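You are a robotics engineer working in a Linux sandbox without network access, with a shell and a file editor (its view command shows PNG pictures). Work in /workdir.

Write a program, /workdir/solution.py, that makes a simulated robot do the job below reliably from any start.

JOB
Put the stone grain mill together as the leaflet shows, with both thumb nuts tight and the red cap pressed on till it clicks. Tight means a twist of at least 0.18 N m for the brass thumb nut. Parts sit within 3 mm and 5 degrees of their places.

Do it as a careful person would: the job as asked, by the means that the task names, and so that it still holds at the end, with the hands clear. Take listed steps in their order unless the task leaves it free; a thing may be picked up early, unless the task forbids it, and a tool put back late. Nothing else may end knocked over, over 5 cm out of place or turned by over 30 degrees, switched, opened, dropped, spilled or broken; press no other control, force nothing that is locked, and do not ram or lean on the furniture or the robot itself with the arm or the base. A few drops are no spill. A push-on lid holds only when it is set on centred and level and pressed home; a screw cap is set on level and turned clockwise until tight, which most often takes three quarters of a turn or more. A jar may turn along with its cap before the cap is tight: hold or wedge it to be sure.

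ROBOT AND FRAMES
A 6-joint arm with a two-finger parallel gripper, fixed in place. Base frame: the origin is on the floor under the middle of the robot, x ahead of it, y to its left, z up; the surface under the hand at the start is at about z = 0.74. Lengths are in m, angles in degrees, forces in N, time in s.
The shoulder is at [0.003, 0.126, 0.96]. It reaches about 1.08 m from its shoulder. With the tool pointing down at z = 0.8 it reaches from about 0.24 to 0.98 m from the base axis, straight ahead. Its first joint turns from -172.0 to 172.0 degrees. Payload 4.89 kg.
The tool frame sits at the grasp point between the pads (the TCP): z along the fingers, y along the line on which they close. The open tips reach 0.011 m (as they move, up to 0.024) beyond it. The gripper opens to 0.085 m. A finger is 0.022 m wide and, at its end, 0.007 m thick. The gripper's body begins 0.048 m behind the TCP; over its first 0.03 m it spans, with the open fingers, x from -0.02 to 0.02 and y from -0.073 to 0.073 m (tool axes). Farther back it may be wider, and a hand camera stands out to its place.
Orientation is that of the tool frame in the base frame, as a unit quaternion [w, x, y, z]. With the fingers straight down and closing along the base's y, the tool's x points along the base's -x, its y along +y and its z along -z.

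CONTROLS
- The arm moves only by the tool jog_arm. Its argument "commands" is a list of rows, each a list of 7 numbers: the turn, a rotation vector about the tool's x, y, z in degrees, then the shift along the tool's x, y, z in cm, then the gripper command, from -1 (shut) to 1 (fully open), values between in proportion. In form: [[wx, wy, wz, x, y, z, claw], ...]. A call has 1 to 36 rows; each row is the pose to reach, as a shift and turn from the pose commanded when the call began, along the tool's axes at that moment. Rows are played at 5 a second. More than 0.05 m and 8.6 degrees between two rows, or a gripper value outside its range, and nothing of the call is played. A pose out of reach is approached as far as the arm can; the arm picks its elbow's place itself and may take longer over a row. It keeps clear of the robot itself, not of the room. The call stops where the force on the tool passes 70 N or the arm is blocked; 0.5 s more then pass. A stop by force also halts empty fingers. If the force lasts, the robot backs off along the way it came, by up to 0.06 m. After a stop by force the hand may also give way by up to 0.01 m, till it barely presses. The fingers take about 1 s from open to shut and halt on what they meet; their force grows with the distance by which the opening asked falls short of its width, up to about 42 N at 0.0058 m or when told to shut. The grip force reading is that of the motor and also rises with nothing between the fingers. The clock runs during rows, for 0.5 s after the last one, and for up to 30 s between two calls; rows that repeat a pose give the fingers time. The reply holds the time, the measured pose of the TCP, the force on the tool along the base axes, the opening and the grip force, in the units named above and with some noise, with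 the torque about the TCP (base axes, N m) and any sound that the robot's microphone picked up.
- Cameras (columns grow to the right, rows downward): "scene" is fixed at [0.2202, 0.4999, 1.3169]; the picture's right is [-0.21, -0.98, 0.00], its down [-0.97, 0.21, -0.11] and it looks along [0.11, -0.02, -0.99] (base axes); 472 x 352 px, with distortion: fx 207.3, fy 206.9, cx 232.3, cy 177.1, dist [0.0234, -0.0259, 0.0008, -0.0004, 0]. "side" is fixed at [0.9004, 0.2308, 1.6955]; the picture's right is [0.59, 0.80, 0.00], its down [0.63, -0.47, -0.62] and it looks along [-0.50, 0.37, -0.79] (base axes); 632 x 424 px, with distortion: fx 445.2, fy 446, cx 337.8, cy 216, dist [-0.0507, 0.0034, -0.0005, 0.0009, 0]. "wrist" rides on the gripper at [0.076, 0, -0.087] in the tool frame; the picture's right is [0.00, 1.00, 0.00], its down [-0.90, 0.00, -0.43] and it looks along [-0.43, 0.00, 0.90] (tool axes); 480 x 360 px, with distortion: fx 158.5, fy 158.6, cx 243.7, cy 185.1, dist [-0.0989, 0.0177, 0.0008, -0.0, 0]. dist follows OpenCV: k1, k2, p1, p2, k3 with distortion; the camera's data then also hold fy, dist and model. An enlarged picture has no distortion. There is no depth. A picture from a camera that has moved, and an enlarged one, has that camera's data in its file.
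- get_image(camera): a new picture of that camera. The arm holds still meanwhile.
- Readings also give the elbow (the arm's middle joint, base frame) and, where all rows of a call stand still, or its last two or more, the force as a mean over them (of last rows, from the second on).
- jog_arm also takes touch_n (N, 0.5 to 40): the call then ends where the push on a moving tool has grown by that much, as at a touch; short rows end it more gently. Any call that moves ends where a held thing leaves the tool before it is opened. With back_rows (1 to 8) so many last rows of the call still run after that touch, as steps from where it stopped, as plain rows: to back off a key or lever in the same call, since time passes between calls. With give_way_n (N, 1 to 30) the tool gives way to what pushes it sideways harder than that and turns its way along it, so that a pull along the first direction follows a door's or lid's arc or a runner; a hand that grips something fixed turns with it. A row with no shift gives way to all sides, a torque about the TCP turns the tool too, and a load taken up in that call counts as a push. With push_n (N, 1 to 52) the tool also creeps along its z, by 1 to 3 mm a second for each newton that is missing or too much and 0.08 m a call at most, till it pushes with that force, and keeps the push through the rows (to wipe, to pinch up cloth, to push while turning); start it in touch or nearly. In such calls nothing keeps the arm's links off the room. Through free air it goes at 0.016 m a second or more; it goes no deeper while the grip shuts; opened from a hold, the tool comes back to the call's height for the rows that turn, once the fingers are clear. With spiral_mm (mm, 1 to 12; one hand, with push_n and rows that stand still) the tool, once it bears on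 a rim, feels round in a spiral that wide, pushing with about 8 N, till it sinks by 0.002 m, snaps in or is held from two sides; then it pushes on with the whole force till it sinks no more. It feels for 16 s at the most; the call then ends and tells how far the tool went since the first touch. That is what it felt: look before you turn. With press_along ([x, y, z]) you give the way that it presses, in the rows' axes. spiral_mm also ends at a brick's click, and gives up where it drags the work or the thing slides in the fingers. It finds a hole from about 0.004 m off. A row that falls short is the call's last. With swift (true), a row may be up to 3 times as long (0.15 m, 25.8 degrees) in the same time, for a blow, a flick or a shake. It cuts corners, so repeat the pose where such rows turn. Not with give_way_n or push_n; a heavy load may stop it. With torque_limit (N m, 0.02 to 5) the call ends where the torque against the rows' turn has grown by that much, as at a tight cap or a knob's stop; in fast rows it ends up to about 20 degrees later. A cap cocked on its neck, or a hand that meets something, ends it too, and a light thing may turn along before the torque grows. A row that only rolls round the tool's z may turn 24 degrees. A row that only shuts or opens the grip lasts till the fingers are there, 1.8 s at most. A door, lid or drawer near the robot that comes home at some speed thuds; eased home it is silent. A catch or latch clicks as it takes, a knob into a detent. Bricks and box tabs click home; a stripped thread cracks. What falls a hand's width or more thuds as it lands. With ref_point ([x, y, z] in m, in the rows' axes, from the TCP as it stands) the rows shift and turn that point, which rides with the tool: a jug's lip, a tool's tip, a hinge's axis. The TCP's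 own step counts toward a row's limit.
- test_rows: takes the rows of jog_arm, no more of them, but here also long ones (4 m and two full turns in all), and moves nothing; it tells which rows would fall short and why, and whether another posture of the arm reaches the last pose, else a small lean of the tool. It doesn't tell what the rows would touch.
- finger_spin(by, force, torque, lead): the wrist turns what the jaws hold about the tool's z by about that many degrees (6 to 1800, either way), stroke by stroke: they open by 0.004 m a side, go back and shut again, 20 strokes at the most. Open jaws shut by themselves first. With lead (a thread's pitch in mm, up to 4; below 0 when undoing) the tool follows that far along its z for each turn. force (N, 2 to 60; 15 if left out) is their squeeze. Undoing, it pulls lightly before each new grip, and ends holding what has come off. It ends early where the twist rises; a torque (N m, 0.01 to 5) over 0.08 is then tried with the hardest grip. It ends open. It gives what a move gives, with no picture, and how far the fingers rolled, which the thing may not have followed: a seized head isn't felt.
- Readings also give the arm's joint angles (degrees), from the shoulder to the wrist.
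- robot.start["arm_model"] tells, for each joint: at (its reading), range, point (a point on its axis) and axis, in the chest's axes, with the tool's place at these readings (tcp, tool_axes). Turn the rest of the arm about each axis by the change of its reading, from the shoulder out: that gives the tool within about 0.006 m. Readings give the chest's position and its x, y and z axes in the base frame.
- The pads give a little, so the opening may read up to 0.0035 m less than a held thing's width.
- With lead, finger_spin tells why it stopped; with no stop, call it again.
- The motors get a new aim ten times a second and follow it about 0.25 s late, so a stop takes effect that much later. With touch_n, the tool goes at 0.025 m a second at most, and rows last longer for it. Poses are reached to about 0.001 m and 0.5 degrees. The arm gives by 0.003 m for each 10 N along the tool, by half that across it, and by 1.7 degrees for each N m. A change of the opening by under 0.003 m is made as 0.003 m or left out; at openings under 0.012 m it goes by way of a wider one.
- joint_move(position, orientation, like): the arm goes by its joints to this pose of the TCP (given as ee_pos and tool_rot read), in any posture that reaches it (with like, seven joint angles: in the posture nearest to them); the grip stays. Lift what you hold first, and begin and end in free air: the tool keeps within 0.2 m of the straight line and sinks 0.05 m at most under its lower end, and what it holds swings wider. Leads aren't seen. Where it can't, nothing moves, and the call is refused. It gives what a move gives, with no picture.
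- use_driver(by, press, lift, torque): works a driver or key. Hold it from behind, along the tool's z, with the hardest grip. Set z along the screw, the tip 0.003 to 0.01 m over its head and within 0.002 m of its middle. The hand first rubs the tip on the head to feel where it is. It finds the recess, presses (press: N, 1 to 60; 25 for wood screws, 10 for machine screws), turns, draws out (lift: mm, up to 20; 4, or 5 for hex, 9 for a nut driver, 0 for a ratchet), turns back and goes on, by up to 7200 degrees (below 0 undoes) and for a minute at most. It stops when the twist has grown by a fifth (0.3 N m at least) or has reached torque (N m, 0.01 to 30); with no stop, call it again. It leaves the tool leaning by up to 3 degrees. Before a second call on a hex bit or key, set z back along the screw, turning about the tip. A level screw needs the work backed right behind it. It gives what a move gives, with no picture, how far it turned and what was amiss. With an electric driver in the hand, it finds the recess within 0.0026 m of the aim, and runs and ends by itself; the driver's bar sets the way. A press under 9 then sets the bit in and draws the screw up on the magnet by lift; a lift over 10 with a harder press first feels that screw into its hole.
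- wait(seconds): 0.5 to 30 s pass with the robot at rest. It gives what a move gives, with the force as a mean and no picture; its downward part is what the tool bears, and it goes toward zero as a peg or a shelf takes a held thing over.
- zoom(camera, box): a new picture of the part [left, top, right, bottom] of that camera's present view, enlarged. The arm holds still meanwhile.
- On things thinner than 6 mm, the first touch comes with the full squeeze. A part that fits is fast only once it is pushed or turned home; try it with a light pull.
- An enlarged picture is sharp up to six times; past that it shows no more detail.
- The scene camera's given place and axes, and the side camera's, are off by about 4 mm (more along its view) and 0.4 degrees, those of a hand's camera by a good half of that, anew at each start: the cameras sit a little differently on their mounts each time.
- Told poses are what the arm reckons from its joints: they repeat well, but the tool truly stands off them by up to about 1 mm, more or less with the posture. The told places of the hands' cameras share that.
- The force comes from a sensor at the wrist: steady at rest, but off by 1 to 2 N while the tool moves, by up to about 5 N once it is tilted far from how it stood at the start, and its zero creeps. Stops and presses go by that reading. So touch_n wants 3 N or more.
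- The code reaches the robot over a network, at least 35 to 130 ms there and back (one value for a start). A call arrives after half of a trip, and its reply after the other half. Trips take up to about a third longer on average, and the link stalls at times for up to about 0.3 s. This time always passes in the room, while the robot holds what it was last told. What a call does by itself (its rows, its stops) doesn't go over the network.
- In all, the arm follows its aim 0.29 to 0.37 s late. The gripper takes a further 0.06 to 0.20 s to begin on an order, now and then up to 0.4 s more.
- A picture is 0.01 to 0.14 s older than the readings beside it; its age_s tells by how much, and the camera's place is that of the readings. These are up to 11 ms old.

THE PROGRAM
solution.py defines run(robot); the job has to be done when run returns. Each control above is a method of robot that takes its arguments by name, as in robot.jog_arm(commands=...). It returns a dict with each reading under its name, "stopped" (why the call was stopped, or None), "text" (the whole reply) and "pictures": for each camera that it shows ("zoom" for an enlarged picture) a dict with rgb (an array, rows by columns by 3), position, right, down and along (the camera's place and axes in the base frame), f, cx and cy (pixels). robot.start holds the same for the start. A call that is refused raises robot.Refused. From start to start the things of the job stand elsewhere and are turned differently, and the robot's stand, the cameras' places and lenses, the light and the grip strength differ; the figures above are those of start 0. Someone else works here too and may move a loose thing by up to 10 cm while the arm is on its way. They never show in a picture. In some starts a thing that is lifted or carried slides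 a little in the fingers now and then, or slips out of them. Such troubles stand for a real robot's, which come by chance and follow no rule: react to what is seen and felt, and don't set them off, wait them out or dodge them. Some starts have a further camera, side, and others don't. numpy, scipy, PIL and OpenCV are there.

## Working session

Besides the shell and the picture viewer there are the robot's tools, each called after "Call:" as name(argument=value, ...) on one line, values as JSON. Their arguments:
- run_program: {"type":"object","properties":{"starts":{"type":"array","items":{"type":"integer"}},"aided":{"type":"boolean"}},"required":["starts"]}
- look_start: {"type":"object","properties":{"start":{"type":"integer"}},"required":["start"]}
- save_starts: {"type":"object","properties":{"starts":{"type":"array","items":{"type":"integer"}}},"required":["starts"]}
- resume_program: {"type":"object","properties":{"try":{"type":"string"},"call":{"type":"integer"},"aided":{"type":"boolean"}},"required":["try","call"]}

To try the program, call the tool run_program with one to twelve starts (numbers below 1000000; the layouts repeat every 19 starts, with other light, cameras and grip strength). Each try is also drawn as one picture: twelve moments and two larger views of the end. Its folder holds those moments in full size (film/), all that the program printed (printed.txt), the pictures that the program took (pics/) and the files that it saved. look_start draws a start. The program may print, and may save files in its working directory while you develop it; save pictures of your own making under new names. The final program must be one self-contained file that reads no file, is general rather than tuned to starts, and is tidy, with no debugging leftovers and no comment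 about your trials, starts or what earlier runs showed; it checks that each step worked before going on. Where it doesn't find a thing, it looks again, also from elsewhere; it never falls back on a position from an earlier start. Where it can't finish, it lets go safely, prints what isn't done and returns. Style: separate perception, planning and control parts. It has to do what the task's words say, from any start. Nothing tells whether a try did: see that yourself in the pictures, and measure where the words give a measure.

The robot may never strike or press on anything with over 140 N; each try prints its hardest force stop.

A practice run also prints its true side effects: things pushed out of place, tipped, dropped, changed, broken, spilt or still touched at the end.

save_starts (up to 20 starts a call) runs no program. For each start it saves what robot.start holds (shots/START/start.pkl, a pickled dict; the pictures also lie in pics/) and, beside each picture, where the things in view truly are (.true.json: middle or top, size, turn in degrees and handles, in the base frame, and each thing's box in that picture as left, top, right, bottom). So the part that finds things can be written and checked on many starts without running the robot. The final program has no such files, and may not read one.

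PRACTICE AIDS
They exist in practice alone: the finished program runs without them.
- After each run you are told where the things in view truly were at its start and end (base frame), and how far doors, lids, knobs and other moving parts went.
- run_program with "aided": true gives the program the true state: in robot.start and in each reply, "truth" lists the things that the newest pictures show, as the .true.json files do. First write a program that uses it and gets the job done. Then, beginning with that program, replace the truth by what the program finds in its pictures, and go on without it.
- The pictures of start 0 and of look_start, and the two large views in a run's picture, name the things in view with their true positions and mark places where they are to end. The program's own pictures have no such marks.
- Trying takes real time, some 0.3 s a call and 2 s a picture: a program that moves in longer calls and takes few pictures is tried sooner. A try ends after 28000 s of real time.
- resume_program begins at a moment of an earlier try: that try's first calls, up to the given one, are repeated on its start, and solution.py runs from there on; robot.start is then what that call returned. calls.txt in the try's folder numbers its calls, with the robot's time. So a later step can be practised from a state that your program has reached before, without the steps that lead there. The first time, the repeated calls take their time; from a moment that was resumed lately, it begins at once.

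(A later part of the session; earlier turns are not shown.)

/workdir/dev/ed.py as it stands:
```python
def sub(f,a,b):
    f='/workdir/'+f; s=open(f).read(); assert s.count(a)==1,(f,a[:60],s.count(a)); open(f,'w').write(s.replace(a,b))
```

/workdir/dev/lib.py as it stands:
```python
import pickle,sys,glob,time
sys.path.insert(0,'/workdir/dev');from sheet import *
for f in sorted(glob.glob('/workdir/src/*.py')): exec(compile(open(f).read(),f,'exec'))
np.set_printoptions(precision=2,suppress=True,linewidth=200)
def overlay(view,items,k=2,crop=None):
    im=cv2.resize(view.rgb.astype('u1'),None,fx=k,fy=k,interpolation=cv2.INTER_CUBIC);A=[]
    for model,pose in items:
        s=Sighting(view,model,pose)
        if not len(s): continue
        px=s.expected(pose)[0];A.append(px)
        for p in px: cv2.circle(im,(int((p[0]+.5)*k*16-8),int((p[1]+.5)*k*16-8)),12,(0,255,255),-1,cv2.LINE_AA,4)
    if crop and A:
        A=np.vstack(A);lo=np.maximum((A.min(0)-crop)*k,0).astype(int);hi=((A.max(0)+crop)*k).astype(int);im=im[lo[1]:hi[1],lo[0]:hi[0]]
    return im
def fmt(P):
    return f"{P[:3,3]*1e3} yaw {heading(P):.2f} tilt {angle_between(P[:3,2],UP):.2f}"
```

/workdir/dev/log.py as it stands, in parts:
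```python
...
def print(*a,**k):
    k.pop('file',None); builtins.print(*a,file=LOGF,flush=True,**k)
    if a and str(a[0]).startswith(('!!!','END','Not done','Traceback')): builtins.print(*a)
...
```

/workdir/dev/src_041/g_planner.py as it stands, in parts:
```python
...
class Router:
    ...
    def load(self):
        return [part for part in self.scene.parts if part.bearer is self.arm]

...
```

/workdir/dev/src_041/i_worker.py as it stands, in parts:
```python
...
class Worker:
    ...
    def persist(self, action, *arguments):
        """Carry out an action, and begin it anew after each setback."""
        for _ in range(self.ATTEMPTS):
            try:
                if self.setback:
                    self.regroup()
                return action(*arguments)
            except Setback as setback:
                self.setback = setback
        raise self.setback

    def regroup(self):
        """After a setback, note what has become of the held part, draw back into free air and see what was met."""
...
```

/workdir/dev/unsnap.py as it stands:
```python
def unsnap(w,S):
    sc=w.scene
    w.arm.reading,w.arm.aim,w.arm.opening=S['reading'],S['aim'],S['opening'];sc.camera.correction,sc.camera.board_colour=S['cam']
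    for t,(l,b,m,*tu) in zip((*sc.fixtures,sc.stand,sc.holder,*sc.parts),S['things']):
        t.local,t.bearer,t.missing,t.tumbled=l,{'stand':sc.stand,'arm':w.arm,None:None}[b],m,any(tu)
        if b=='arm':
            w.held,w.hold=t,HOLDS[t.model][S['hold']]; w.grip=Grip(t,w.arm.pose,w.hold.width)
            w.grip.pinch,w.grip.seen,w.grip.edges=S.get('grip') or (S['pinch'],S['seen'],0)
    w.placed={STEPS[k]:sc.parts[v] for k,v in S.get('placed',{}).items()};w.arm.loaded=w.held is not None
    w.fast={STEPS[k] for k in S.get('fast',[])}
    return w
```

```bash
cd /workdir; cat > dev/searches.py <<'E'
import sys,glob,json,os,re
def searches(r):
    P=[(int(os.path.basename(f).split('_')[0]),json.load(open(f))) for f in glob.glob(r+'/pics/*_zoom.json')];P.sort(key=lambda p:p[0])
    hits=[i for i,(n,j) in enumerate(P) if i>14 and abs(j['position'][2]-1.172)<0.006 and 250<j['f']<460]
    first=[i for i in hits if i-1 not in hits and i+1 in hits]
    sweeps=[P[i][0] for i,(n,j) in enumerate(P) if i>16 and abs(j['position'][2]-1.152)<0.005 and 280<j['f']<420 and abs(P[i-1][1]['position'][2]-1.152)>0.005 and i+1<len(P) and abs(P[i+1][1]['position'][2]-1.152)<0.005]
    return P,first,sweeps
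if __name__=='__main__':
  for r in sys.argv[1:]:
    P,first,sw=searches(r)
    log=[l.strip() for l in open(r+'/log.txt') if l.startswith('!!!')] if os.path.exists(r+'/log.txt') else ''
    print(r,[P[i][0] for i in first],'sweeps',sw,[l[12:60]+l[-5:] for l in log])
E
python3 dev/searches.py runs/040_start17[4-9] runs/040_start18[0-2] runs/042_*
```

```text
runs/040_start174 [322] sweeps [] ['the fingers missed the casing #279 #279']
runs/040_start175 [362, 711] sweeps [] ['the part has slipped out of the fingers #316 #316']
runs/040_start176 [117, 530] sweeps [] ["the bronze bush isn't where it was #91s #91", 'the part has slipped out of the fingers #477 #477']
runs/040_start177 [52, 693] sweeps [] ["the casing isn't where it was #35s #35"]
runs/040_start178 [] sweeps [] []
runs/040_start179 [] sweeps [] []
runs/040_start180 [62, 91, 215, 248, 395, 648] sweeps [] ["the bed stone isn't where it was #177 #177", 'the part has slipped out of the fingers #207 #207', 'the part has slipped out of the fingers #346 #346', 'the part has slipped out of the fingers #590 #590']
runs/040_start181 [95] sweeps [] []
runs/040_start182 [] sweeps [] []
runs/042_start1007 [158, 196, 213, 231, 526, 589] sweeps [166] []
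runs/042_start1008 [503, 872] sweeps [] []
runs/042_start1009 [56] sweeps [] []
runs/042_start1010 [475] sweeps [511] []
runs/042_start1011 [287] sweeps [] []
runs/042_start1012 [369] sweeps [] []
runs/042_start1013 [187, 518, 549, 692, 803] sweeps [] []
runs/042_start1014 [356] sweeps [] []
runs/042_start1015 [] sweeps [] []
runs/042_start1016 [59, 86, 411] sweeps [] []
runs/042_start1017 [90, 117] sweeps [] []
runs/042_start1018 [455, 756] sweeps [] []
```

```bash
cd /workdir; cat > /tmp/e.py <<'E'
exec(open('/workdir/dev/ed.py').read())
sub('src/i_worker.py','''                if self.setback:
                    self.regroup()
''','''                if self.setback:
                    print(f"Trying again: {self.setback}.")
                    self.regroup()
''')
E
python3 /tmp/e.py; dev/build.sh dev/log.py
```

```text
2541 solution.py
```

Call:
run_program(starts=[201,202,203,204,205,206,207,208,209,210,211,212], aided=true)

```text
start 201: the program ran to its end; ended at 1075 s after 341 calls; force stops 0; side effects: none; picture: runs/043_start201/film.png
truly, at the start (base frame, m): beech mill stand middle [0.405, 0.65, 0.851], turned 178.0 degrees; bronze bush middle [0.589, 0.56, 0.765], turned -56.0 degrees; flat-sided bed stone middle [0.096, 0.484, 0.762], turned 170.0 degrees; steel spindle middle [0.142, 0.72, 0.84], turned 0.0 degrees; white spacer ring middle [0.17, 0.493, 0.756], turned 97.0 degrees; round runner stone middle [0.24, 0.605, 0.768], turned 0.0 degrees; beech casing middle [0.603, 0.464, 0.781], turned -102.0 degrees; copper hopper middle [0.844, 0.694, 0.778], turned 129.0 degrees; dark bridge bar middle [0.74, 0.585, 0.758], turned 0.0 degrees; black crank middle [0.425, 0.526, 0.764], turned -167.0 degrees;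 flour catcher middle [0.338, 0.441, 0.77], turned -89.0 degrees; black sleeve middle [0.851, 0.462, 0.777], turned -98.0 degrees; black sleeve middle [0.473, 0.436, 0.777], turned 165.0 degrees; brass thumb nut middle [0.645, 0.682, 0.759], turned 39.0 degrees; brass thumb nut middle [0.62, 0.607, 0.759], turned 179.0 degrees; red spindle cap middle [0.421, 0.462, 0.759], turned -152.0 degrees
truly, at the end (base frame, m): beech mill stand middle [0.405, 0.65, 0.851], turned 178.0 degrees; bronze bush middle [0.405, 0.649, 0.813], turned -53.0 degrees; flat-sided bed stone middle [0.406, 0.649, 0.824], turned 178.0 degrees; steel spindle middle [0.08, 0.516, 0.758], turned -169.0 degrees; white spacer ring middle [0.17, 0.493, 0.756], turned 97.0 degrees; round runner stone middle [0.24, 0.605, 0.768], turned 0.0 degrees; beech casing middle [0.603, 0.464, 0.781], turned -102.0 degrees; copper hopper middle [0.844, 0.694, 0.778], turned 129.0 degrees; dark bridge bar middle [0.74, 0.585, 0.758], turned 0.0 degrees; black crank middle [0.425, 0.526, 0.764], turned -167.0 degrees; flour catcher middle [0.407, 0.684, 0.778], turned 178.0 degrees; black sleeve middle [0.851, 0.462, 0.777], turned -98.0 degrees; black sleeve middle [0.473, 0.436, 0.777], turned 165.0 degrees; brass thumb nut middle [0.645, 0.682, 0.759], turned 39.0 degrees; brass thumb nut middle [0.62, 0.607, 0.759], turned 179.0 degrees; red spindle cap middle [0.421, 0.462, 0.759], turned -152.0 degrees
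!!! SETBACK the spindle isn't seen in the fingers #184
!!! SETBACK the spindle isn't where it was #207
!!! SETBACK no way is found to move the spindle #235
!!! SETBACK no way is found to move the spindle #250
!!! SETBACK no way is found to move the spindle #265
!!! SETBACK no way is found to move the spindle #280
!!! SETBACK no way is found to move the spindle #309
Not done: spindle, white ring, runner stone, casing, hopper, sleeve, sleeve, bridge bar, thumb nut, thumb nut, crank, red cap; no way is found to move the spindle.
!!! SETBACK no way is found to move the spindle #339
END real 1713 s, cpu 718, sim 1075 s, calls 341

start 202: the program ran to its end; ended at 1772 s after 770 calls; force stops 0; side effects: none; picture: runs/043_start202/film.png
truly, at the start (base frame, m): beech mill stand middle [0.267, 0.788, 0.851], turned -4.0 degrees; bronze bush middle [0.378, 0.648, 0.765], turned 164.0 degrees; flat-sided bed stone middle [-0.025, 0.655, 0.762], turned 0.0 degrees; steel spindle middle [-0.008, 0.77, 0.84], turned 0.0 degrees; white spacer ring middle [-0.009, 0.536, 0.756], turned -106.0 degrees; round runner stone middle [0.09, 0.655, 0.768], turned 0.0 degrees; beech casing middle [0.532, 0.726, 0.781], turned 111.0 degrees; copper hopper middle [0.692, 0.715, 0.778], turned 148.0 degrees; dark bridge bar middle [0.509, 0.56, 0.758], turned -65.0 degrees; black crank middle [0.169, 0.62, 0.764], turned -94.0 degrees; flour catcher middle [0.266, 0.559, 0.77], turned -176.0 degrees; black sleeve middle [0.38, 0.496, 0.777], turned 137.0 degrees; black sleeve middle [0.349, 0.596, 0.777], turned 77.0 degrees; brass thumb nut middle [0.636, 0.524, 0.759], turned 49.0 degrees; brass thumb nut middle [0.686, 0.557, 0.759], turned -1.0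 degrees; red spindle cap middle [0.317, 0.653, 0.759], turned 145.0 degrees
truly, at the end (base frame, m): beech mill stand middle [0.268, 0.788, 0.851], turned -4.0 degrees; bronze bush middle [0.268, 0.788, 0.813], turned 155.0 degrees; flat-sided bed stone middle [0.268, 0.788, 0.824], turned -4.0 degrees; steel spindle middle [0.268, 0.788, 0.89], turned -6.0 degrees; white spacer ring middle [0.268, 0.787, 0.83], turned -159.0 degrees; round runner stone middle [0.268, 0.788, 0.851], turned 174.0 degrees; beech casing middle [0.269, 0.789, 0.843], turned 105.0 degrees; copper hopper middle [0.268, 0.789, 0.892], turned 147.0 degrees; dark bridge bar middle [0.268, 0.788, 0.93], turned 175.0 degrees; black crank middle [0.314, 0.783, 0.969], turned -6.0 degrees; flour catcher middle [0.265, 0.754, 0.778], turned -4.0 degrees; black sleeve middle [0.335, 0.783, 0.899], turned 139.0 degrees; black sleeve middle [0.2, 0.794, 0.899], turned 83.0 degrees; brass thumb nut middle [0.335, 0.783, 0.943], turned 28.0 degrees; brass thumb nut middle [0.2, 0.793, 0.943], turned -27.0 degrees; red spindle cap middle [0.269, 0.788, 0.973], turned 142.0 degrees
!!! SETBACK the part has slipped out of the fingers #139
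END real 1600 s, cpu 146, sim 1772 s, calls 770

start 203: the program ran to its end; ended at 1700 s after 701 calls; force stops 0; side effects: none; picture: runs/043_start203/film.png
truly, at the start (base frame, m): beech mill stand middle [0.332, 0.534, 0.851], turned -178.0 degrees; bronze bush middle [0.266, 0.425, 0.765], turned -85.0 degrees; flat-sided bed stone middle [-0.021, 0.366, 0.762], turned -155.0 degrees; steel spindle middle [-0.008, 0.62, 0.84], turned 0.0 degrees; white spacer ring middle [0.049, 0.366, 0.756], turned -89.0 degrees; round runner stone middle [0.09, 0.505, 0.768], turned 0.0 degrees; beech casing middle [0.671, 0.587, 0.781], turned 93.0 degrees; copper hopper middle [0.678, 0.378, 0.778], turned 81.0 degrees; dark bridge bar middle [0.59, 0.485, 0.758], turned 0.0 degrees; black crank middle [0.144, 0.666, 0.758], turned -9.0 degrees; flour catcher middle [0.158, 0.341, 0.77], turned -101.0 degrees; black sleeve middle [0.525, 0.572, 0.777], turned -106.0 degrees; black sleeve middle [0.277, 0.353, 0.777], turned -64.0 degrees; brass thumb nut middle [0.357, 0.411, 0.759], turned 81.0 degrees; brass thumb nut middle [0.566, 0.396, 0.759], turned -179.0 degrees; red spindle cap middle [0.501, 0.405, 0.759], turned -176.0 degrees
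truly, at the end (base frame, m): beech mill stand middle [0.332, 0.534, 0.851], turned -178.0 degrees; bronze bush middle [0.332, 0.534, 0.813], turned -71.0 degrees; flat-sided bed stone middle [0.332, 0.534, 0.824], turned -178.0 degrees; steel spindle middle [0.332, 0.533, 0.89], turned 3.0 degrees; white spacer ring middle [0.333, 0.533, 0.83], turned 111.0 degrees; round runner stone middle [0.332, 0.533, 0.851], turned 2.0 degrees; beech casing middle [0.333, 0.535, 0.843], turned 92.0 degrees; copper hopper middle [0.333, 0.536, 0.892], turned 84.0 degrees; dark bridge bar middle [0.333, 0.533, 0.93], turned 2.0 degrees; black crank middle [0.286, 0.531, 0.969], turned -177.0 degrees; flour catcher middle [0.331, 0.567, 0.778], turned -178.0 degrees; black sleeve middle [0.265, 0.532, 0.899], turned -104.0 degrees; black sleeve middle [0.4, 0.536, 0.899], turned -64.0 degrees; brass thumb nut middle [0.4, 0.536, 0.943], turned 51.0 degrees; brass thumb nut middle [0.264, 0.531, 0.943], turned 157.0 degrees; red spindle cap middle [0.332, 0.534, 0.973], turned -172.0 degrees
END real 1636 s, cpu 142, sim 1700 s, calls 701

start 204: the program ran to its end; ended at 1874 s after 715 calls; force stops 0; side effects: none; picture: runs/043_start204/film.png
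truly, at the start (base frame, m): beech mill stand middle [0.272, 0.708, 0.851], turned 13.0 degrees; bronze bush middle [0.337, 0.474, 0.765], turned -60.0 degrees; flat-sided bed stone middle [-0.025, 0.605, 0.762], turned 0.0 degrees; steel spindle middle [-0.008, 0.72, 0.84], turned 0.0 degrees; white spacer ring middle [0.055, 0.483, 0.756], turned -23.0 degrees; round runner stone middle [0.09, 0.605, 0.768], turned 0.0 degrees; beech casing middle [0.52, 0.695, 0.781], turned 0.0 degrees; copper hopper middle [0.714, 0.72, 0.778], turned 14.0 degrees; dark bridge bar middle [0.626, 0.597, 0.758], turned -14.0 degrees; black crank middle [0.094, 0.72, 0.789], turned 0.0 degrees; flour catcher middle [0.267, 0.544, 0.77], turned -93.0 degrees; black sleeve middle [0.184, 0.46, 0.777], turned -151.0 degrees; black sleeve middle [0.443, 0.564, 0.777], turned -103.0 degrees; brass thumb nut middle [0.602, 0.67, 0.759], turned 28.0 degrees; brass thumb nut middle [0.697, 0.507, 0.759], turned 10.0 degrees; red spindle cap middle [0.431, 0.46, 0.759], turned 110.0 degrees
truly, at the end (base frame, m): beech mill stand middle [0.272, 0.708, 0.851], turned 13.0 degrees; bronze bush middle [0.273, 0.708, 0.813], turned -63.0 degrees; flat-sided bed stone middle [0.272, 0.708, 0.824], turned 13.0 degrees; steel spindle middle [0.273, 0.708, 0.89], turned 13.0 degrees; white spacer ring middle [0.273, 0.708, 0.83], turned -58.0 degrees; round runner stone middle [0.272, 0.708, 0.851], turned -169.0 degrees; beech casing middle [0.273, 0.708, 0.843], turned 6.0 degrees; copper hopper middle [0.273, 0.709, 0.892], turned 34.0 degrees; dark bridge bar middle [0.272, 0.708, 0.93], turned 13.0 degrees; black crank middle [0.318, 0.719, 0.969], turned 13.0 degrees; flour catcher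 middle [0.28, 0.675, 0.778], turned 13.0 degrees; black sleeve middle [0.338, 0.723, 0.899], turned -145.0 degrees; black sleeve middle [0.206, 0.693, 0.899], turned -107.0 degrees; brass thumb nut middle [0.206, 0.693, 0.943], turned -5.0 degrees; brass thumb nut middle [0.339, 0.723, 0.943], turned -8.0 degrees; red spindle cap middle [0.273, 0.709, 0.973], turned 111.0 degrees
!!! SETBACK the bed stone isn't where it was #131
END real 1713 s, cpu 134, sim 1874 s, calls 715

start 205: the program ran to its end; ended at 1763 s after 748 calls; force stops 0; side effects: none; picture: runs/043_start205/film.png
truly, at the start (base frame, m): beech mill stand middle [0.38, 0.62, 0.851], turned 0.0 degrees; bronze bush middle [0.254, 0.68, 0.765], turned -3.0 degrees; flat-sided bed stone middle [0.025, 0.555, 0.762], turned 0.0 degrees; steel spindle middle [0.042, 0.67, 0.84], turned 0.0 degrees; white spacer ring middle [-0.017, 0.457, 0.756], turned -170.0 degrees; round runner stone middle [0.14, 0.555, 0.768], turned 0.0 degrees; beech casing middle [0.57, 0.645, 0.781], turned 0.0 degrees; copper hopper middle [0.737, 0.63, 0.778], turned 26.0 degrees; dark bridge bar middle [0.532, 0.5, 0.758], turned -178.0 degrees; black crank middle [0.159, 0.676, 0.787], turned -93.0 degrees; flour catcher middle [0.23, 0.397, 0.77], turned -24.0 degrees; black sleeve middle [0.384, 0.517, 0.777], turned 54.0 degrees; black sleeve middle [0.406, 0.419, 0.777], turned 93.0 degrees; brass thumb nut middle [0.534, 0.387, 0.759], turned 135.0 degrees; brass thumb nut middle [0.723, 0.413, 0.759], turned -95.0 degrees; red spindle cap middle [0.35, 0.396, 0.759], turned -143.0 degrees
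truly, at the end (base frame, m): beech mill stand middle [0.38, 0.62, 0.851], turned 0.0 degrees; bronze bush middle [0.38, 0.62, 0.813], turned 34.0 degrees; flat-sided bed stone middle [0.38, 0.62, 0.824], turned 2.0 degrees; steel spindle middle [0.38, 0.62, 0.89], turned 0.0 degrees; white spacer ring middle [0.38, 0.619, 0.83], turned 17.0 degrees; round runner stone middle [0.38, 0.62, 0.851], turned 0.0 degrees; beech casing middle [0.381, 0.621, 0.843], turned 3.0 degrees; copper hopper middle [0.38, 0.622, 0.892], turned 26.0 degrees; dark bridge bar middle [0.38, 0.62, 0.93], turned 180.0 degrees; black crank middle [0.427, 0.62, 0.969], turned 0.0 degrees; flour catcher middle [0.38, 0.586, 0.778], turned 0.0 degrees; black sleeve middle [0.312, 0.62, 0.899], turned 58.0 degrees; black sleeve middle [0.448, 0.62, 0.899], turned 91.0 degrees; brass thumb nut middle [0.448, 0.62, 0.943], turned 116.0 degrees; brass thumb nut middle [0.312, 0.62, 0.943], turned -153.0 degrees; red spindle cap middle [0.381, 0.62, 0.973], turned -138.0 degrees
!!! SETBACK the part has slipped out of the fingers #488
!!! SETBACK the part has slipped out of the fingers #661
END real 1734 s, cpu 225, sim 1763 s, calls 748

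start 206: the program ran to its end; ended at 1686 s after 684 calls; force stops 0; side effects: none; picture: runs/043_start206/film.png
truly, at the start (base frame, m): beech mill stand middle [0.38, 0.62, 0.851], turned 0.0 degrees; bronze bush middle [0.235, 0.539, 0.765], turned 76.0 degrees; flat-sided bed stone middle [0.025, 0.555, 0.762], turned 0.0 degrees; steel spindle middle [0.042, 0.67, 0.84], turned 0.0 degrees; white spacer ring middle [0.13, 0.44, 0.756], turned 0.0 degrees; round runner stone middle [0.14, 0.555, 0.768], turned 0.0 degrees; beech casing middle [0.57, 0.645, 0.781], turned 0.0 degrees; copper hopper middle [0.715, 0.645, 0.778], turned 0.0 degrees; dark bridge bar middle [0.626, 0.56, 0.758], turned -175.0 degrees; black crank middle [0.144, 0.67, 0.789], turned 0.0 degrees; flour catcher middle [0.364, 0.446, 0.77], turned -112.0 degrees; black sleeve middle [0.516, 0.477, 0.777], turned -28.0 degrees; black sleeve middle [0.26, 0.498, 0.777], turned 100.0 degrees; brass thumb nut middle [0.674, 0.472, 0.759], turned 95.0 degrees; brass thumb nut middle [0.468, 0.513, 0.759], turned 131.0 degrees; red spindle cap middle [0.642, 0.404, 0.759], turned 25.0 degrees
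truly, at the end (base frame, m): beech mill stand middle [0.38, 0.62, 0.851], turned 0.0 degrees; bronze bush middle [0.381, 0.62, 0.813], turned 92.0 degrees; flat-sided bed stone middle [0.38, 0.62, 0.824], turned 0.0 degrees; steel spindle middle [0.381, 0.62, 0.89], turned 0.0 degrees; white spacer ring middle [0.38, 0.62, 0.83], turned -156.0 degrees; round runner stone middle [0.381, 0.621, 0.851], turned 0.0 degrees; beech casing middle [0.379, 0.619, 0.843], turned 2.0 degrees; copper hopper middle [0.38, 0.619, 0.892], turned -1.0 degrees; dark bridge bar middle [0.38, 0.62, 0.93], turned -180.0 degrees; black crank middle [0.427, 0.62, 0.969], turned 0.0 degrees; flour catcher middle [0.38, 0.586, 0.778], turned 0.0 degrees; black sleeve middle [0.312, 0.62, 0.899], turned -31.0 degrees; black sleeve middle [0.449, 0.62, 0.899], turned 96.0 degrees; brass thumb nut middle [0.448, 0.62, 0.943], turned 70.0 degrees; brass thumb nut middle [0.312, 0.62, 0.943], turned 99.0 degrees; red spindle cap middle [0.381, 0.621, 0.973], turned 25.0 degrees
!!! SETBACK the part has slipped out of the fingers #133
END real 1520 s, cpu 153, sim 1686 s, calls 684

start 207: the program ran to its end; ended at 1568 s after 689 calls; force stops 0; side effects: none; picture: runs/043_start207/film.png
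truly, at the start (base frame, m): beech mill stand middle [0.26, 0.634, 0.851], turned -179.0 degrees; bronze bush middle [0.341, 0.469, 0.765], turned 19.0 degrees; flat-sided bed stone middle [-0.025, 0.605, 0.762], turned 0.0 degrees; steel spindle middle [-0.008, 0.72, 0.84], turned 0.0 degrees; white spacer ring middle [0.022, 0.482, 0.756], turned -78.0 degrees; round runner stone middle [0.09, 0.605, 0.768], turned 0.0 degrees; beech casing middle [0.52, 0.695, 0.781], turned 0.0 degrees; copper hopper middle [0.685, 0.729, 0.778], turned 5.0 degrees; dark bridge bar middle [0.59, 0.585, 0.758], turned 0.0 degrees; black crank middle [0.094, 0.72, 0.789], turned 0.0 degrees; flour catcher middle [0.185, 0.495, 0.77], turned 0.0 degrees; black sleeve middle [0.462, 0.546, 0.777], turned -71.0 degrees; black sleeve middle [0.245, 0.483, 0.777], turned -122.0 degrees; brass thumb nut middle [0.494, 0.502, 0.759], turned 115.0 degrees; brass thumb nut middle [0.635, 0.456, 0.759], turned 57.0 degrees; red spindle cap middle [0.375, 0.692, 0.759], turned 87.0 degrees
truly, at the end (base frame, m): beech mill stand middle [0.26, 0.634, 0.851], turned -179.0 degrees; bronze bush middle [0.26, 0.634, 0.813], turned 16.0 degrees; flat-sided bed stone middle [0.26, 0.634, 0.824], turned 1.0 degrees; steel spindle middle [0.26, 0.634, 0.89], turned -1.0 degrees; white spacer ring middle [0.26, 0.634, 0.83], turned 108.0 degrees; round runner stone middle [0.261, 0.634, 0.851], turned 179.0 degrees; beech casing middle [0.26, 0.633, 0.843], turned 5.0 degrees; copper hopper middle [0.26, 0.632, 0.892], turned 11.0 degrees; dark bridge bar middle [0.26, 0.634, 0.93], turned 1.0 degrees; black crank middle [0.214, 0.634, 0.969], turned 179.0 degrees; flour catcher middle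 [0.26, 0.668, 0.778], turned -179.0 degrees; black sleeve middle [0.329, 0.635, 0.899], turned -65.0 degrees; black sleeve middle [0.192, 0.633, 0.899], turned -124.0 degrees; brass thumb nut middle [0.328, 0.635, 0.943], turned 91.0 degrees; brass thumb nut middle [0.192, 0.633, 0.943], turned 31.0 degrees; red spindle cap middle [0.26, 0.634, 0.973], turned 90.0 degrees
END real 1489 s, cpu 136, sim 1568 s, calls 689

start 208: the program ran to its end; ended at 1973 s after 798 calls; force stops 0; side effects: none; picture: runs/043_start208/film.png
truly, at the start (base frame, m): beech mill stand middle [0.403, 0.68, 0.851], turned 22.0 degrees; bronze bush middle [0.164, 0.525, 0.765], turned 140.0 degrees; flat-sided bed stone middle [0.025, 0.655, 0.762], turned 0.0 degrees; steel spindle middle [0.042, 0.77, 0.84], turned 0.0 degrees; white spacer ring middle [0.067, 0.558, 0.756], turned -167.0 degrees; round runner stone middle [0.14, 0.655, 0.768], turned 0.0 degrees; beech casing middle [0.57, 0.745, 0.781], turned 0.0 degrees; copper hopper middle [0.718, 0.76, 0.778], turned 18.0 degrees; dark bridge bar middle [0.64, 0.635, 0.758], turned 0.0 degrees; black crank middle [0.259, 0.731, 0.764], turned 132.0 degrees; flour catcher middle [0.301, 0.535, 0.77], turned 90.0 degrees; black sleeve middle [0.626, 0.671, 0.777], turned -82.0 degrees; black sleeve middle [0.637, 0.572, 0.777], turned -166.0 degrees; brass thumb nut middle [0.763, 0.588, 0.759], turned -104.0 degrees; brass thumb nut middle [0.754, 0.635, 0.759], turned 114.0 degrees; red spindle cap middle [0.432, 0.494, 0.759], turned 107.0 degrees
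truly, at the end (base frame, m): beech mill stand middle [0.403, 0.68, 0.851], turned 22.0 degrees; bronze bush middle [0.403, 0.68, 0.813], turned 127.0 degrees; flat-sided bed stone middle [0.403, 0.68, 0.824], turned 23.0 degrees; steel spindle middle [0.403, 0.68, 0.89], turned 24.0 degrees; white spacer ring middle [0.403, 0.68, 0.83], turned 180.0 degrees; round runner stone middle [0.403, 0.681, 0.851], turned -157.0 degrees; beech casing middle [0.403, 0.679, 0.843], turned 4.0 degrees; copper hopper middle [0.403, 0.678, 0.892], turned 54.0 degrees; dark bridge bar middle [0.403, 0.68, 0.93], turned 23.0 degrees; black crank middle [0.446, 0.7, 0.969], turned 24.0 degrees; flour catcher middle [0.416, 0.648, 0.778], turned 22.0 degrees; black sleeve middle [0.341, 0.654, 0.899], turned -80.0 degrees; black sleeve middle [0.466, 0.706, 0.899], turned -158.0 degrees; brass thumb nut middle [0.341, 0.654, 0.943], turned -74.0 degrees; brass thumb nut middle [0.466, 0.706, 0.943], turned 106.0 degrees; red spindle cap middle [0.404, 0.681, 0.973], turned 124.0 degrees
!!! SETBACK the part has slipped out of the fingers #451
!!! SETBACK there is no room to take the thumb nut #471
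!!! SETBACK the part has slipped out of the fingers #671
!!! SETBACK the fingers missed the red cap #756
END real 1808 s, cpu 226, sim 1973 s, calls 798

start 209: the program ran to its end; ended at 1845 s after 777 calls; force stops 0; side effects: none; picture: runs/043_start209/film.png
truly, at the start (base frame, m): beech mill stand middle [0.369, 0.494, 0.851], turned 177.0 degrees; bronze bush middle [0.223, 0.62, 0.765], turned -113.0 degrees; flat-sided bed stone middle [-0.025, 0.505, 0.762], turned 0.0 degrees; steel spindle middle [-0.008, 0.62, 0.84], turned 0.0 degrees; white spacer ring middle [0.017, 0.368, 0.756], turned 167.0 degrees; round runner stone middle [0.09, 0.505, 0.768], turned 0.0 degrees; beech casing middle [0.52, 0.595, 0.781], turned 0.0 degrees; copper hopper middle [0.691, 0.593, 0.778], turned -80.0 degrees; dark bridge bar middle [0.547, 0.341, 0.758], turned 179.0 degrees; black crank middle [0.094, 0.62, 0.789], turned 0.0 degrees; flour catcher middle [0.216, 0.361, 0.77], turned 179.0 degrees; black sleeve middle [0.308, 0.382, 0.777], turned 83.0 degrees; black sleeve middle [0.388, 0.593, 0.777], turned 47.0 degrees; brass thumb nut middle [0.351, 0.353, 0.759], turned 159.0 degrees; brass thumb nut middle [0.604, 0.499, 0.759], turned 165.0 degrees; red spindle cap middle [0.511, 0.4, 0.759], turned -58.0 degrees
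truly, at the end (base frame, m): beech mill stand middle [0.369, 0.494, 0.851], turned 177.0 degrees; bronze bush middle [0.369, 0.494, 0.813], turned -110.0 degrees; flat-sided bed stone middle [0.369, 0.494, 0.824], turned -3.0 degrees; steel spindle middle [0.369, 0.494, 0.89], turned -3.0 degrees; white spacer ring middle [0.369, 0.493, 0.83], turned 15.0 degrees; round runner stone middle [0.37, 0.494, 0.851], turned -3.0 degrees; beech casing middle [0.37, 0.494, 0.843], turned -2.0 degrees; copper hopper middle [0.37, 0.494, 0.892], turned -83.0 degrees; dark bridge bar middle [0.369, 0.494, 0.93], turned 177.0 degrees; black crank middle [0.323, 0.496, 0.969], turned 177.0 degrees; flour catcher middle [0.371, 0.527, 0.778], turned 177.0 degrees; black sleeve middle [0.301, 0.496, 0.899], turned 82.0 degrees; black sleeve middle [0.437, 0.49, 0.899], turned 55.0 degrees; brass thumb nut middle [0.301, 0.497, 0.943], turned 133.0 degrees; brass thumb nut middle [0.437, 0.491, 0.943], turned 132.0 degrees; red spindle cap middle [0.369, 0.494, 0.973], turned -55.0 degrees
!!! SETBACK the part has slipped out of the fingers #270
!!! SETBACK the sleeve isn't where it was #285
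!!! SETBACK the part has slipped out of the fingers #695
END real 1795 s, cpu 241, sim 1845 s, calls 777

start 210: the program ran to its end; ended at 1678 s after 711 calls; force stops 0; side effects: none; picture: runs/043_start210/film.png
truly, at the start (base frame, m): beech mill stand middle [0.472, 0.671, 0.851], turned -88.0 degrees; bronze bush middle [0.311, 0.726, 0.765], turned -136.0 degrees; flat-sided bed stone middle [0.075, 0.605, 0.762], turned 0.0 degrees; steel spindle middle [0.092, 0.72, 0.84], turned 0.0 degrees; white spacer ring middle [0.136, 0.503, 0.756], turned 111.0 degrees; round runner stone middle [0.19, 0.605, 0.768], turned 0.0 degrees; beech casing middle [0.62, 0.695, 0.781], turned 0.0 degrees; copper hopper middle [0.756, 0.677, 0.778], turned 71.0 degrees; dark bridge bar middle [0.69, 0.585, 0.758], turned 0.0 degrees; black crank middle [0.194, 0.72, 0.789], turned 0.0 degrees; flour catcher middle [0.288, 0.516, 0.77], turned 0.0 degrees; black sleeve middle [0.745, 0.488, 0.777], turned -156.0 degrees; black sleeve middle [0.597, 0.486, 0.777], turned 104.0 degrees; brass thumb nut middle [0.4, 0.465, 0.759], turned 158.0 degrees; brass thumb nut middle [0.777, 0.532, 0.759], turned -49.0 degrees; red spindle cap middle [0.292, 0.639, 0.759], turned -11.0 degrees
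truly, at the end (base frame, m): beech mill stand middle [0.472, 0.671, 0.851], turned -88.0 degrees; bronze bush middle [0.472, 0.671, 0.813], turned -137.0 degrees; flat-sided bed stone middle [0.472, 0.67, 0.824], turned -89.0 degrees; steel spindle middle [0.472, 0.671, 0.89], turned 1.0 degrees; white spacer ring middle [0.472, 0.671, 0.83], turned 111.0 degrees; round runner stone middle [0.472, 0.671, 0.851], turned 90.0 degrees; beech casing middle [0.473, 0.671, 0.843], turned 8.0 degrees; copper hopper middle [0.474, 0.672, 0.892], turned 85.0 degrees; dark bridge bar middle [0.472, 0.671, 0.93], turned 92.0 degrees; black crank middle [0.472, 0.624, 0.969], turned -89.0 degrees; flour catcher middle [0.438, 0.67, 0.778], turned -88.0 degrees; black sleeve middle [0.471, 0.739, 0.899], turned -156.0 degrees; black sleeve middle [0.474, 0.603, 0.899], turned 96.0 degrees; brass thumb nut middle [0.474, 0.603, 0.943], turned 136.0 degrees; brass thumb nut middle [0.47, 0.739, 0.943], turned -78.0 degrees; red spindle cap middle [0.471, 0.67, 0.973], turned -10.0 degrees
!!! SETBACK the part has slipped out of the fingers #342
END real 1600 s, cpu 157, sim 1678 s, calls 711

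start 211: the program ran to its end; ended at 806 s after 236 calls; force stops 0; side effects: none; picture: runs/043_start211/film.png
truly, at the start (base frame, m): beech mill stand middle [0.33, 0.57, 0.851], turned 0.0 degrees; bronze bush middle [0.212, 0.545, 0.765], turned -46.0 degrees; flat-sided bed stone middle [0.007, 0.371, 0.762], turned 74.0 degrees; steel spindle middle [-0.008, 0.62, 0.84], turned 0.0 degrees; white spacer ring middle [0.078, 0.37, 0.756], turned -27.0 degrees; round runner stone middle [0.09, 0.505, 0.768], turned 0.0 degrees; beech casing middle [0.532, 0.622, 0.781], turned 107.0 degrees; copper hopper middle [0.711, 0.57, 0.778], turned 43.0 degrees; dark bridge bar middle [0.679, 0.451, 0.758], turned -170.0 degrees; black crank middle [0.12, 0.618, 0.787], turned -74.0 degrees; flour catcher middle [0.32, 0.413, 0.77], turned -58.0 degrees; black sleeve middle [0.21, 0.608, 0.777], turned 65.0 degrees; black sleeve middle [0.417, 0.346, 0.777], turned 15.0 degrees; brass thumb nut middle [0.538, 0.461, 0.759], turned -115.0 degrees; brass thumb nut middle [0.543, 0.36, 0.759], turned 133.0 degrees; red spindle cap middle [0.212, 0.371, 0.759], turned 131.0 degrees
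truly, at the end (base frame, m): beech mill stand middle [0.33, 0.57, 0.851], turned 0.0 degrees; bronze bush middle [0.214, 0.526, 0.765], turned -15.0 degrees; flat-sided bed stone middle [0.007, 0.371, 0.762], turned 74.0 degrees; steel spindle middle [-0.008, 0.62, 0.84], turned 0.0 degrees; white spacer ring middle [0.078, 0.37, 0.756], turned -27.0 degrees; round runner stone middle [0.09, 0.505, 0.768], turned 0.0 degrees; beech casing middle [0.532, 0.622, 0.781], turned 107.0 degrees; copper hopper middle [0.711, 0.57, 0.778], turned 43.0 degrees; dark bridge bar middle [0.679, 0.451, 0.758], turned -170.0 degrees; black crank middle [0.12, 0.618, 0.787], turned -74.0 degrees; flour catcher middle [0.33, 0.536, 0.778], turned 0.0 degrees; black sleeve middle [0.21, 0.608, 0.777], turned 65.0 degrees; black sleeve middle [0.417, 0.346, 0.777], turned 15.0 degrees; brass thumb nut middle [0.538, 0.461, 0.759], turned -115.0 degrees; brass thumb nut middle [0.543, 0.36, 0.759], turned 133.0 degrees; red spindle cap middle [0.212, 0.371, 0.759], turned 131.0 degrees
!!! SETBACK the part has slipped out of the fingers #101
!!! SETBACK no way is found to move the bronze bush #117
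!!! SETBACK no way is found to move the bronze bush #132
!!! SETBACK no way is found to move the bronze bush #160
!!! SETBACK the bronze bush isn't where it was #173
!!! SETBACK the bronze bush isn't where it was #205
!!! SETBACK no way is found to move the bronze bush #219
Not done: bronze bush, bed stone, spindle, white ring, runner stone, casing, hopper, sleeve, sleeve, bridge bar, thumb nut, thumb nut, crank, red cap; no way is found to move the bronze bush.
!!! SETBACK no way is found to move the bronze bush #234
END real 1191 s, cpu 340, sim 806 s, calls 236

start 212: the program ran to its end; ended at 1803 s after 773 calls; force stops 0; side effects: none; picture: runs/043_start212/film.png
truly, at the start (base frame, m): beech mill stand middle [0.311, 0.711, 0.851], turned -10.0 degrees; bronze bush middle [0.445, 0.63, 0.765], turned -144.0 degrees; flat-sided bed stone middle [-0.025, 0.655, 0.762], turned 0.0 degrees; steel spindle middle [-0.008, 0.77, 0.84], turned 0.0 degrees; white spacer ring middle [-0.029, 0.551, 0.756], turned -55.0 degrees; round runner stone middle [0.09, 0.655, 0.768], turned 0.0 degrees; beech casing middle [0.495, 0.768, 0.781], turned -9.0 degrees; copper hopper middle [0.665, 0.745, 0.778], turned 0.0 degrees; dark bridge bar middle [0.59, 0.635, 0.758], turned 0.0 degrees; black crank middle [0.094, 0.77, 0.789], turned 0.0 degrees; flour catcher middle [0.308, 0.522, 0.77], turned -21.0 degrees; black sleeve middle [0.399, 0.58, 0.777], turned -177.0 degrees; black sleeve middle [0.485, 0.675, 0.777], turned -89.0 degrees; brass thumb nut middle [0.611, 0.581, 0.759], turned 21.0 degrees; brass thumb nut middle [0.514, 0.589, 0.759], turned -146.0 degrees; red spindle cap middle [0.421, 0.498, 0.759], turned -34.0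 degrees
truly, at the end (base frame, m): beech mill stand middle [0.311, 0.711, 0.851], turned -10.0 degrees; bronze bush middle [0.311, 0.711, 0.813], turned -143.0 degrees; flat-sided bed stone middle [0.311, 0.711, 0.824], turned -10.0 degrees; steel spindle middle [0.311, 0.711, 0.89], turned -14.0 degrees; white spacer ring middle [0.31, 0.711, 0.83], turned -14.0 degrees; round runner stone middle [0.311, 0.71, 0.851], turned 166.0 degrees; beech casing middle [0.31, 0.711, 0.843], turned -13.0 degrees; copper hopper middle [0.31, 0.711, 0.892], turned -3.0 degrees; dark bridge bar middle [0.311, 0.711, 0.93], turned -10.0 degrees; black crank middle [0.356, 0.7, 0.969], turned -14.0 degrees; flour catcher middle [0.305, 0.677, 0.778], turned -10.0 degrees; black sleeve middle [0.378, 0.699, 0.899], turned -175.0 degrees; black sleeve middle [0.244, 0.723, 0.899], turned -104.0 degrees; brass thumb nut middle [0.244, 0.723, 0.943], turned -37.0 degrees; brass thumb nut middle [0.378, 0.699, 0.943], turned -173.0 degrees; red spindle cap middle [0.311, 0.711, 0.973], turned -29.0 degrees
!!! SETBACK the part has slipped out of the fingers #464
!!! SETBACK the part has slipped out of the fingers #537
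END real 1703 s, cpu 179, sim 1802 s, calls 773
```

```bash
cd /workdir; grep -v "^    review\|Trying" runs/043_start201/log.txt | sed -n '/do \[.spindle/,$p' | cut -c1-190 | head -60; echo ======; grep -v "^    review\|Trying" runs/043_start211/log.txt | sed -n '/do \[.bronze/,$p' | cut -c1-190 | head -50
```

```text
do ['spindle'] #159 t=360
    see stand #165 e0.63 p0.68 s0.94 d[-0.12  0.42 -0.14  0.03  0.02  0.12]
    see bronze bush #165 e0.84 p0.51 s0.77 d[ 0.23 -0.18 -0.14 -0.02  0.    0.  ]
pick ['spindle'] #165 t=368
    see spindle #169 e0.51 p0.97 s0.84 d[ 0.2   0.02 -0.02  0.15 -0.2  -3.57]
    see spindle #169 e0.49 p0.97 s0.84 d[  0.07   0.05  -0.06   0.06  -0.07 -21.98]
    see spindle #169 e0.33 p0.97 s0.83 d[-0.46  0.05 -0.43 -0.07  0.27 -1.75]
    see spindle #169 e0.49 p0.97 s0.82 d[-0.   -0.54 -0.17 -0.36  0.08 15.7 ]
    see spindle #179 e0.64 p0.86 s0.35 d[ 1.08  0.24 -1.01  0.09  0.14 -0.38]
    in hand  d [-0.42  0.16  0.01 -0.09 -0.07  0.3 ] true-believed [ 0.32 -0.16  0.2 ] tilt 0/0.2
  held spindle hold 0 w 9.7 lean -0 F [-0.21 -0.14 -1.44]
place ['spindle'] #180 t=394
    see spindle #184 e0.26 p0.66 s0.40 d[-3.14 -2.34 -0.12 -1.5   2.43  1.37]
    see spindle #184 e0.27 p0.71 s0.39 d[-0.32 -0.07 -0.16 -0.05 -0.22 -0.29]
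    improved spindle e0.32 p0.61 s0.41 d[-2.03  0.5  -0.81  0.04  6.1  -1.15]
!!! SETBACK the spindle isn't seen in the fingers #184
do ['spindle'] #185 t=403
put_away [] #185 t=403
abandon [] #187 t=416
    #188 jog_ar [4] touch at[282.5   49.88  22.11] F=[0.1 0.8 0.8] T=[-0.03 -0.01  0.01] w=9.7 
find_missing ['spindle'] #190
   spindle found [330.11 656.27 159.93] yaw -56.3 tilt 50.0 cpu 50 [([0.08, 0.516, 0.758], 91)]
    see stand #203 e0.61 p0.70 s0.92 d[ 0.03 -0.21  0.3  -0.07  0.02 -0.05]
    see bronze bush #203 e0.86 p0.57 s0.75 d[ 0.19  0.24 -0.15 -0.01  0.01 -0.  ]
pick ['spindle'] #203 t=473
    see spindle #207 e0.24 p0.82 s0.75 d[  5.34  -3.01 -17.54  -0.85  -1.22  -7.99]
    improved spindle e0.43 p0.83 s0.73 d[ 5.38  0.24 -8.36  0.37 -5.56  1.19]
    see spindle #207 e0.42 p0.85 s0.77 d[ -0.28  -0.06   0.13   0.15  -0.04 -21.12]
    see spindle #207 e0.32 p0.79 s0.67 d[ 0.91  0.03  0.76 -0.05 -1.25 -0.72]
    see spindle #207 e0.41 p0.77 s0.73 d[-0.26 -1.57  1.03 -0.28  0.37 -0.27]
!!! SETBACK the spindle isn't where it was #207
do ['spindle'] #208 t=483
find_missing ['spindle'] #208
   spindle found [624.39 846.18  20.88] yaw -97.0 tilt 65.2 cpu 149 [([0.08, 0.516, 0.758], 91)]
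    see spindle #235 e0.33 p0.86 s0.62 d[-2.27 -1.8  -1.    0.19 -0.59 -0.23]
    improved spindle e0.51 p0.79 s0.62 d[-2.73 -9.64 -7.06 -7.02 -7.74  7.03]
    see spindle #235 e0.43 p0.76 s0.53 d[-2.17  1.11 -0.16 -0.21  0.83  1.03]
    see spindle #235 e0.42 p0.79 s0.56 d[  2.44   5.23   0.27   2.46  -1.42 -13.73]
    see spindle #235 e0.39 p0.81 s0.55 d[-2.34  0.72  0.43  0.24  0.02  0.22]
!!! SETBACK no way is found to move the spindle #235
do ['spindle'] #236 t=603
find_missing ['spindle'] #236
   spindle found [662.28 845.77  24.88] yaw 79.1 tilt 89.0 cpu 64 [([0.08, 0.516, 0.758], 91)]
    see spindle #250 e0.44 p0.79 s0.78 d[-2.68 -1.42  2.26  0.42 -0.16  0.24]
    see spindle #250 e0.36 p0.78 s0.77 d[ 0.37  1.07 -0.2  -0.44 -0.42  0.05]
    see spindle #250 e0.43 p0.79 s0.76 d[-4.68 -7.64  1.6   0.44  0.55 15.7 ]
    see spindle #250 e0.45 p0.78 s0.76 d[-11.06  -7.33   1.43   0.5    0.08  -1.54]
!!! SETBACK no way is found to move the spindle #250
do ['spindle'] #251 t=675
find_missing ['spindle'] #251
   spindle found [757.99 774.98  -2.81] yaw 89.4 tilt 90.1 cpu 58 [([0.08, 0.516, 0.758], 91)]
    see spindle #265 e0.38 p0.99 s0.78 d[ 0.91 -2.64  1.18 -1.29  0.54 15.05]
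    see spindle #265 e0.28 p0.98 s0.76 d[ 2.09  1.29 -0.34  0.44 -0.27  0.07]
    see spindle #265 e0.33 p0.98 s0.75 d[ 6.29  3.67 -0.6   0.17 -0.28 14.06]
    see spindle #265 e0.33 p0.98 s0.76 d[ 4.05  0.15 -0.72 -0.42  0.15  0.  ]
!!! SETBACK no way is found to move the spindle #265
do ['spindle'] #266 t=748
find_missing ['spindle'] #266
   spindle found [820.3  821.52  -1.15] yaw -99.4 tilt 88.4 cpu 50 [([0.08, 0.516, 0.758], 91)]
    see spindle #280 e0.44 p0.72 s0.41 d[-0.54 -2.19 -2.75  0.2   0.14 -0.49]
======
do ['bronze bush'] #78 t=188
    see stand #86 e0.80 p0.86 s0.81 d[ 0.27  0.5  -0.15  0.07 -0.03  0.01]
pick ['bronze bush'] #86 t=208
    see bronze bush #91 e0.77 p0.46 s0.86 d[-0.26  0.24  0.25 -0.17 -0.26  6.06]
    see bronze bush #100 e0.75 p0.33 s0.55 d[ 0.25 -0.12 -0.53  0.02 -0.19 -0.  ]
    in hand  d [ 0.17 -0.14  0.04  0.   -0.19  0.  ] true-believed [-0.01 -0.33 -0.04] tilt 0/0.1
    #101 jog_ar [8] stopped in row 4: the held thing left the tool; the commanded pose is now the measured one at[-118.33  -24.8    40.62] F=[ 0.2  0.5 -0.4] T=[-0.05  0.03  0.  ] w=0.0 
!!! SETBACK the part has slipped out of the fingers #101
do ['bronze bush'] #103 t=246
find_missing ['bronze bush'] #103
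   bronze bush found [213.47 526.23  12.66] yaw 3.7 tilt 73.4 cpu 25 [([0.214, 0.526, 0.765], 74)]
    see bronze bush #117 e0.67 p0.54 s0.84 d[-0.03 -0.24 -0.2   0.75  0.21  0.05]
    see bronze bush #117 e0.35 p0.38 s1.00 d[ 0.8   5.6   0.94 -0.61 -0.98 -0.29]
!!! SETBACK no way is found to move the bronze bush #117
do ['bronze bush'] #118 t=313
find_missing ['bronze bush'] #118
   bronze bush found [213.61 526.25  13.16] yaw 4.1 tilt 74.1 cpu 26 [([0.214, 0.526, 0.765], 74)]
    see bronze bush #132 e0.67 p0.54 s0.84 d[-0.18 -0.56 -0.48  0.22 -0.28 -0.08]
    see bronze bush #132 e0.35 p0.37 s1.00 d[ 0.23  4.34 -0.17  0.21  0.4   0.11]
!!! SETBACK no way is found to move the bronze bush #132
do ['bronze bush'] #133 t=380
find_missing ['bronze bush'] #133
   bronze bush found [504.29 748.63  13.75] yaw -0.0 tilt 179.0 cpu 57 [([0.214, 0.526, 0.765], 74)]
    see bronze bush #160 e0.44 p0.71 s0.12 d[  1.17  -2.79  -1.08   0.57  -0.01 -24.39]
    improved bronze bush e0.80 p0.68 s0.10 d[ 2.11 -5.13 -3.93 30.82 11.83 -7.85]
    see bronze bush #160 enan p0.00 s0.00 d[ 0.43 -3.97 -6.01  1.41  1.81  3.28]
!!! SETBACK no way is found to move the bronze bush #160
do ['bronze bush'] #161 t=490
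find_missing ['bronze bush'] #161
   bronze bush found [341.22 613.7   78.36] yaw 175.5 tilt 102.5 cpu 23 [([0.214, 0.526, 0.765], 74)]
pick ['bronze bush'] #168 t=510
    see bronze bush #173 e0.26 p0.65 s0.96 d[ 3.22 -2.79 -3.7   0.67  0.53 -0.11]
    improved bronze bush e0.30 p0.70 s0.96 d[ 1.32 -4.61 -1.39  2.74 -6.56  0.67]
    see bronze bush #173 e0.30 p0.69 s1.01 d[ 0.92 -1.85 -0.6   0.06  1.32 -0.37]
!!! SETBACK the bronze bush isn't where it was #173
do ['bronze bush'] #174 t=550
find_missing ['bronze bush'] #174
   bronze bush found [391.19 588.19 159.89] yaw -79.0 tilt 90.2 cpu 64 [([0.214, 0.526, 0.765], 74)]
    see stand #201 e0.76 p0.79 s0.94 d[-0.16  0.01 -0.3   0.01  0.01  0.  ]
pick ['bronze bush'] #201 t=658
    see bronze bush #205 e0.21 p0.69 s0.86 d[ 0.46 -0.91 -6.34  0.21  1.5  -0.01]
    improved bronze bush e0.24 p0.69 s0.85 d[ 0.44  6.54  1.14  0.26  1.89 -4.08]
    see bronze bush #205 e0.18 p0.64 s1.00 d[ 1.24 -1.38 -1.14 -0.02  0.39 -0.  ]
!!! SETBACK the bronze bush isn't where it was #205
do ['bronze bush'] #206 t=671
find_missing ['bronze bush'] #206
   bronze bush found [509.78 738.46  23.92] yaw 30.9 tilt 104.4 cpu 30 [([0.214, 0.526, 0.765], 74)]
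    see bronze bush #219 e0.30 p0.53 s0.54 d[ 3.93 -1.27 -4.33 -0.03 -1.37  0.35]
    improved bronze bush e0.50 p0.33 s0.46 d[  1.95 -11.99   3.83  -7.83  -2.75  -5.82]
    see bronze bush #219 e0.64 p0.39 s0.11 d[ 0.46  0.49 -0.03  0.41 -0.38  0.04]
```

```bash
cd /workdir; python3 dev/dbg.py 043_start201 178-202 && cp m1.png m2.png; python3 dev/dbg.py 043_start211 104-117 && echo ok
```

```text
ok
```

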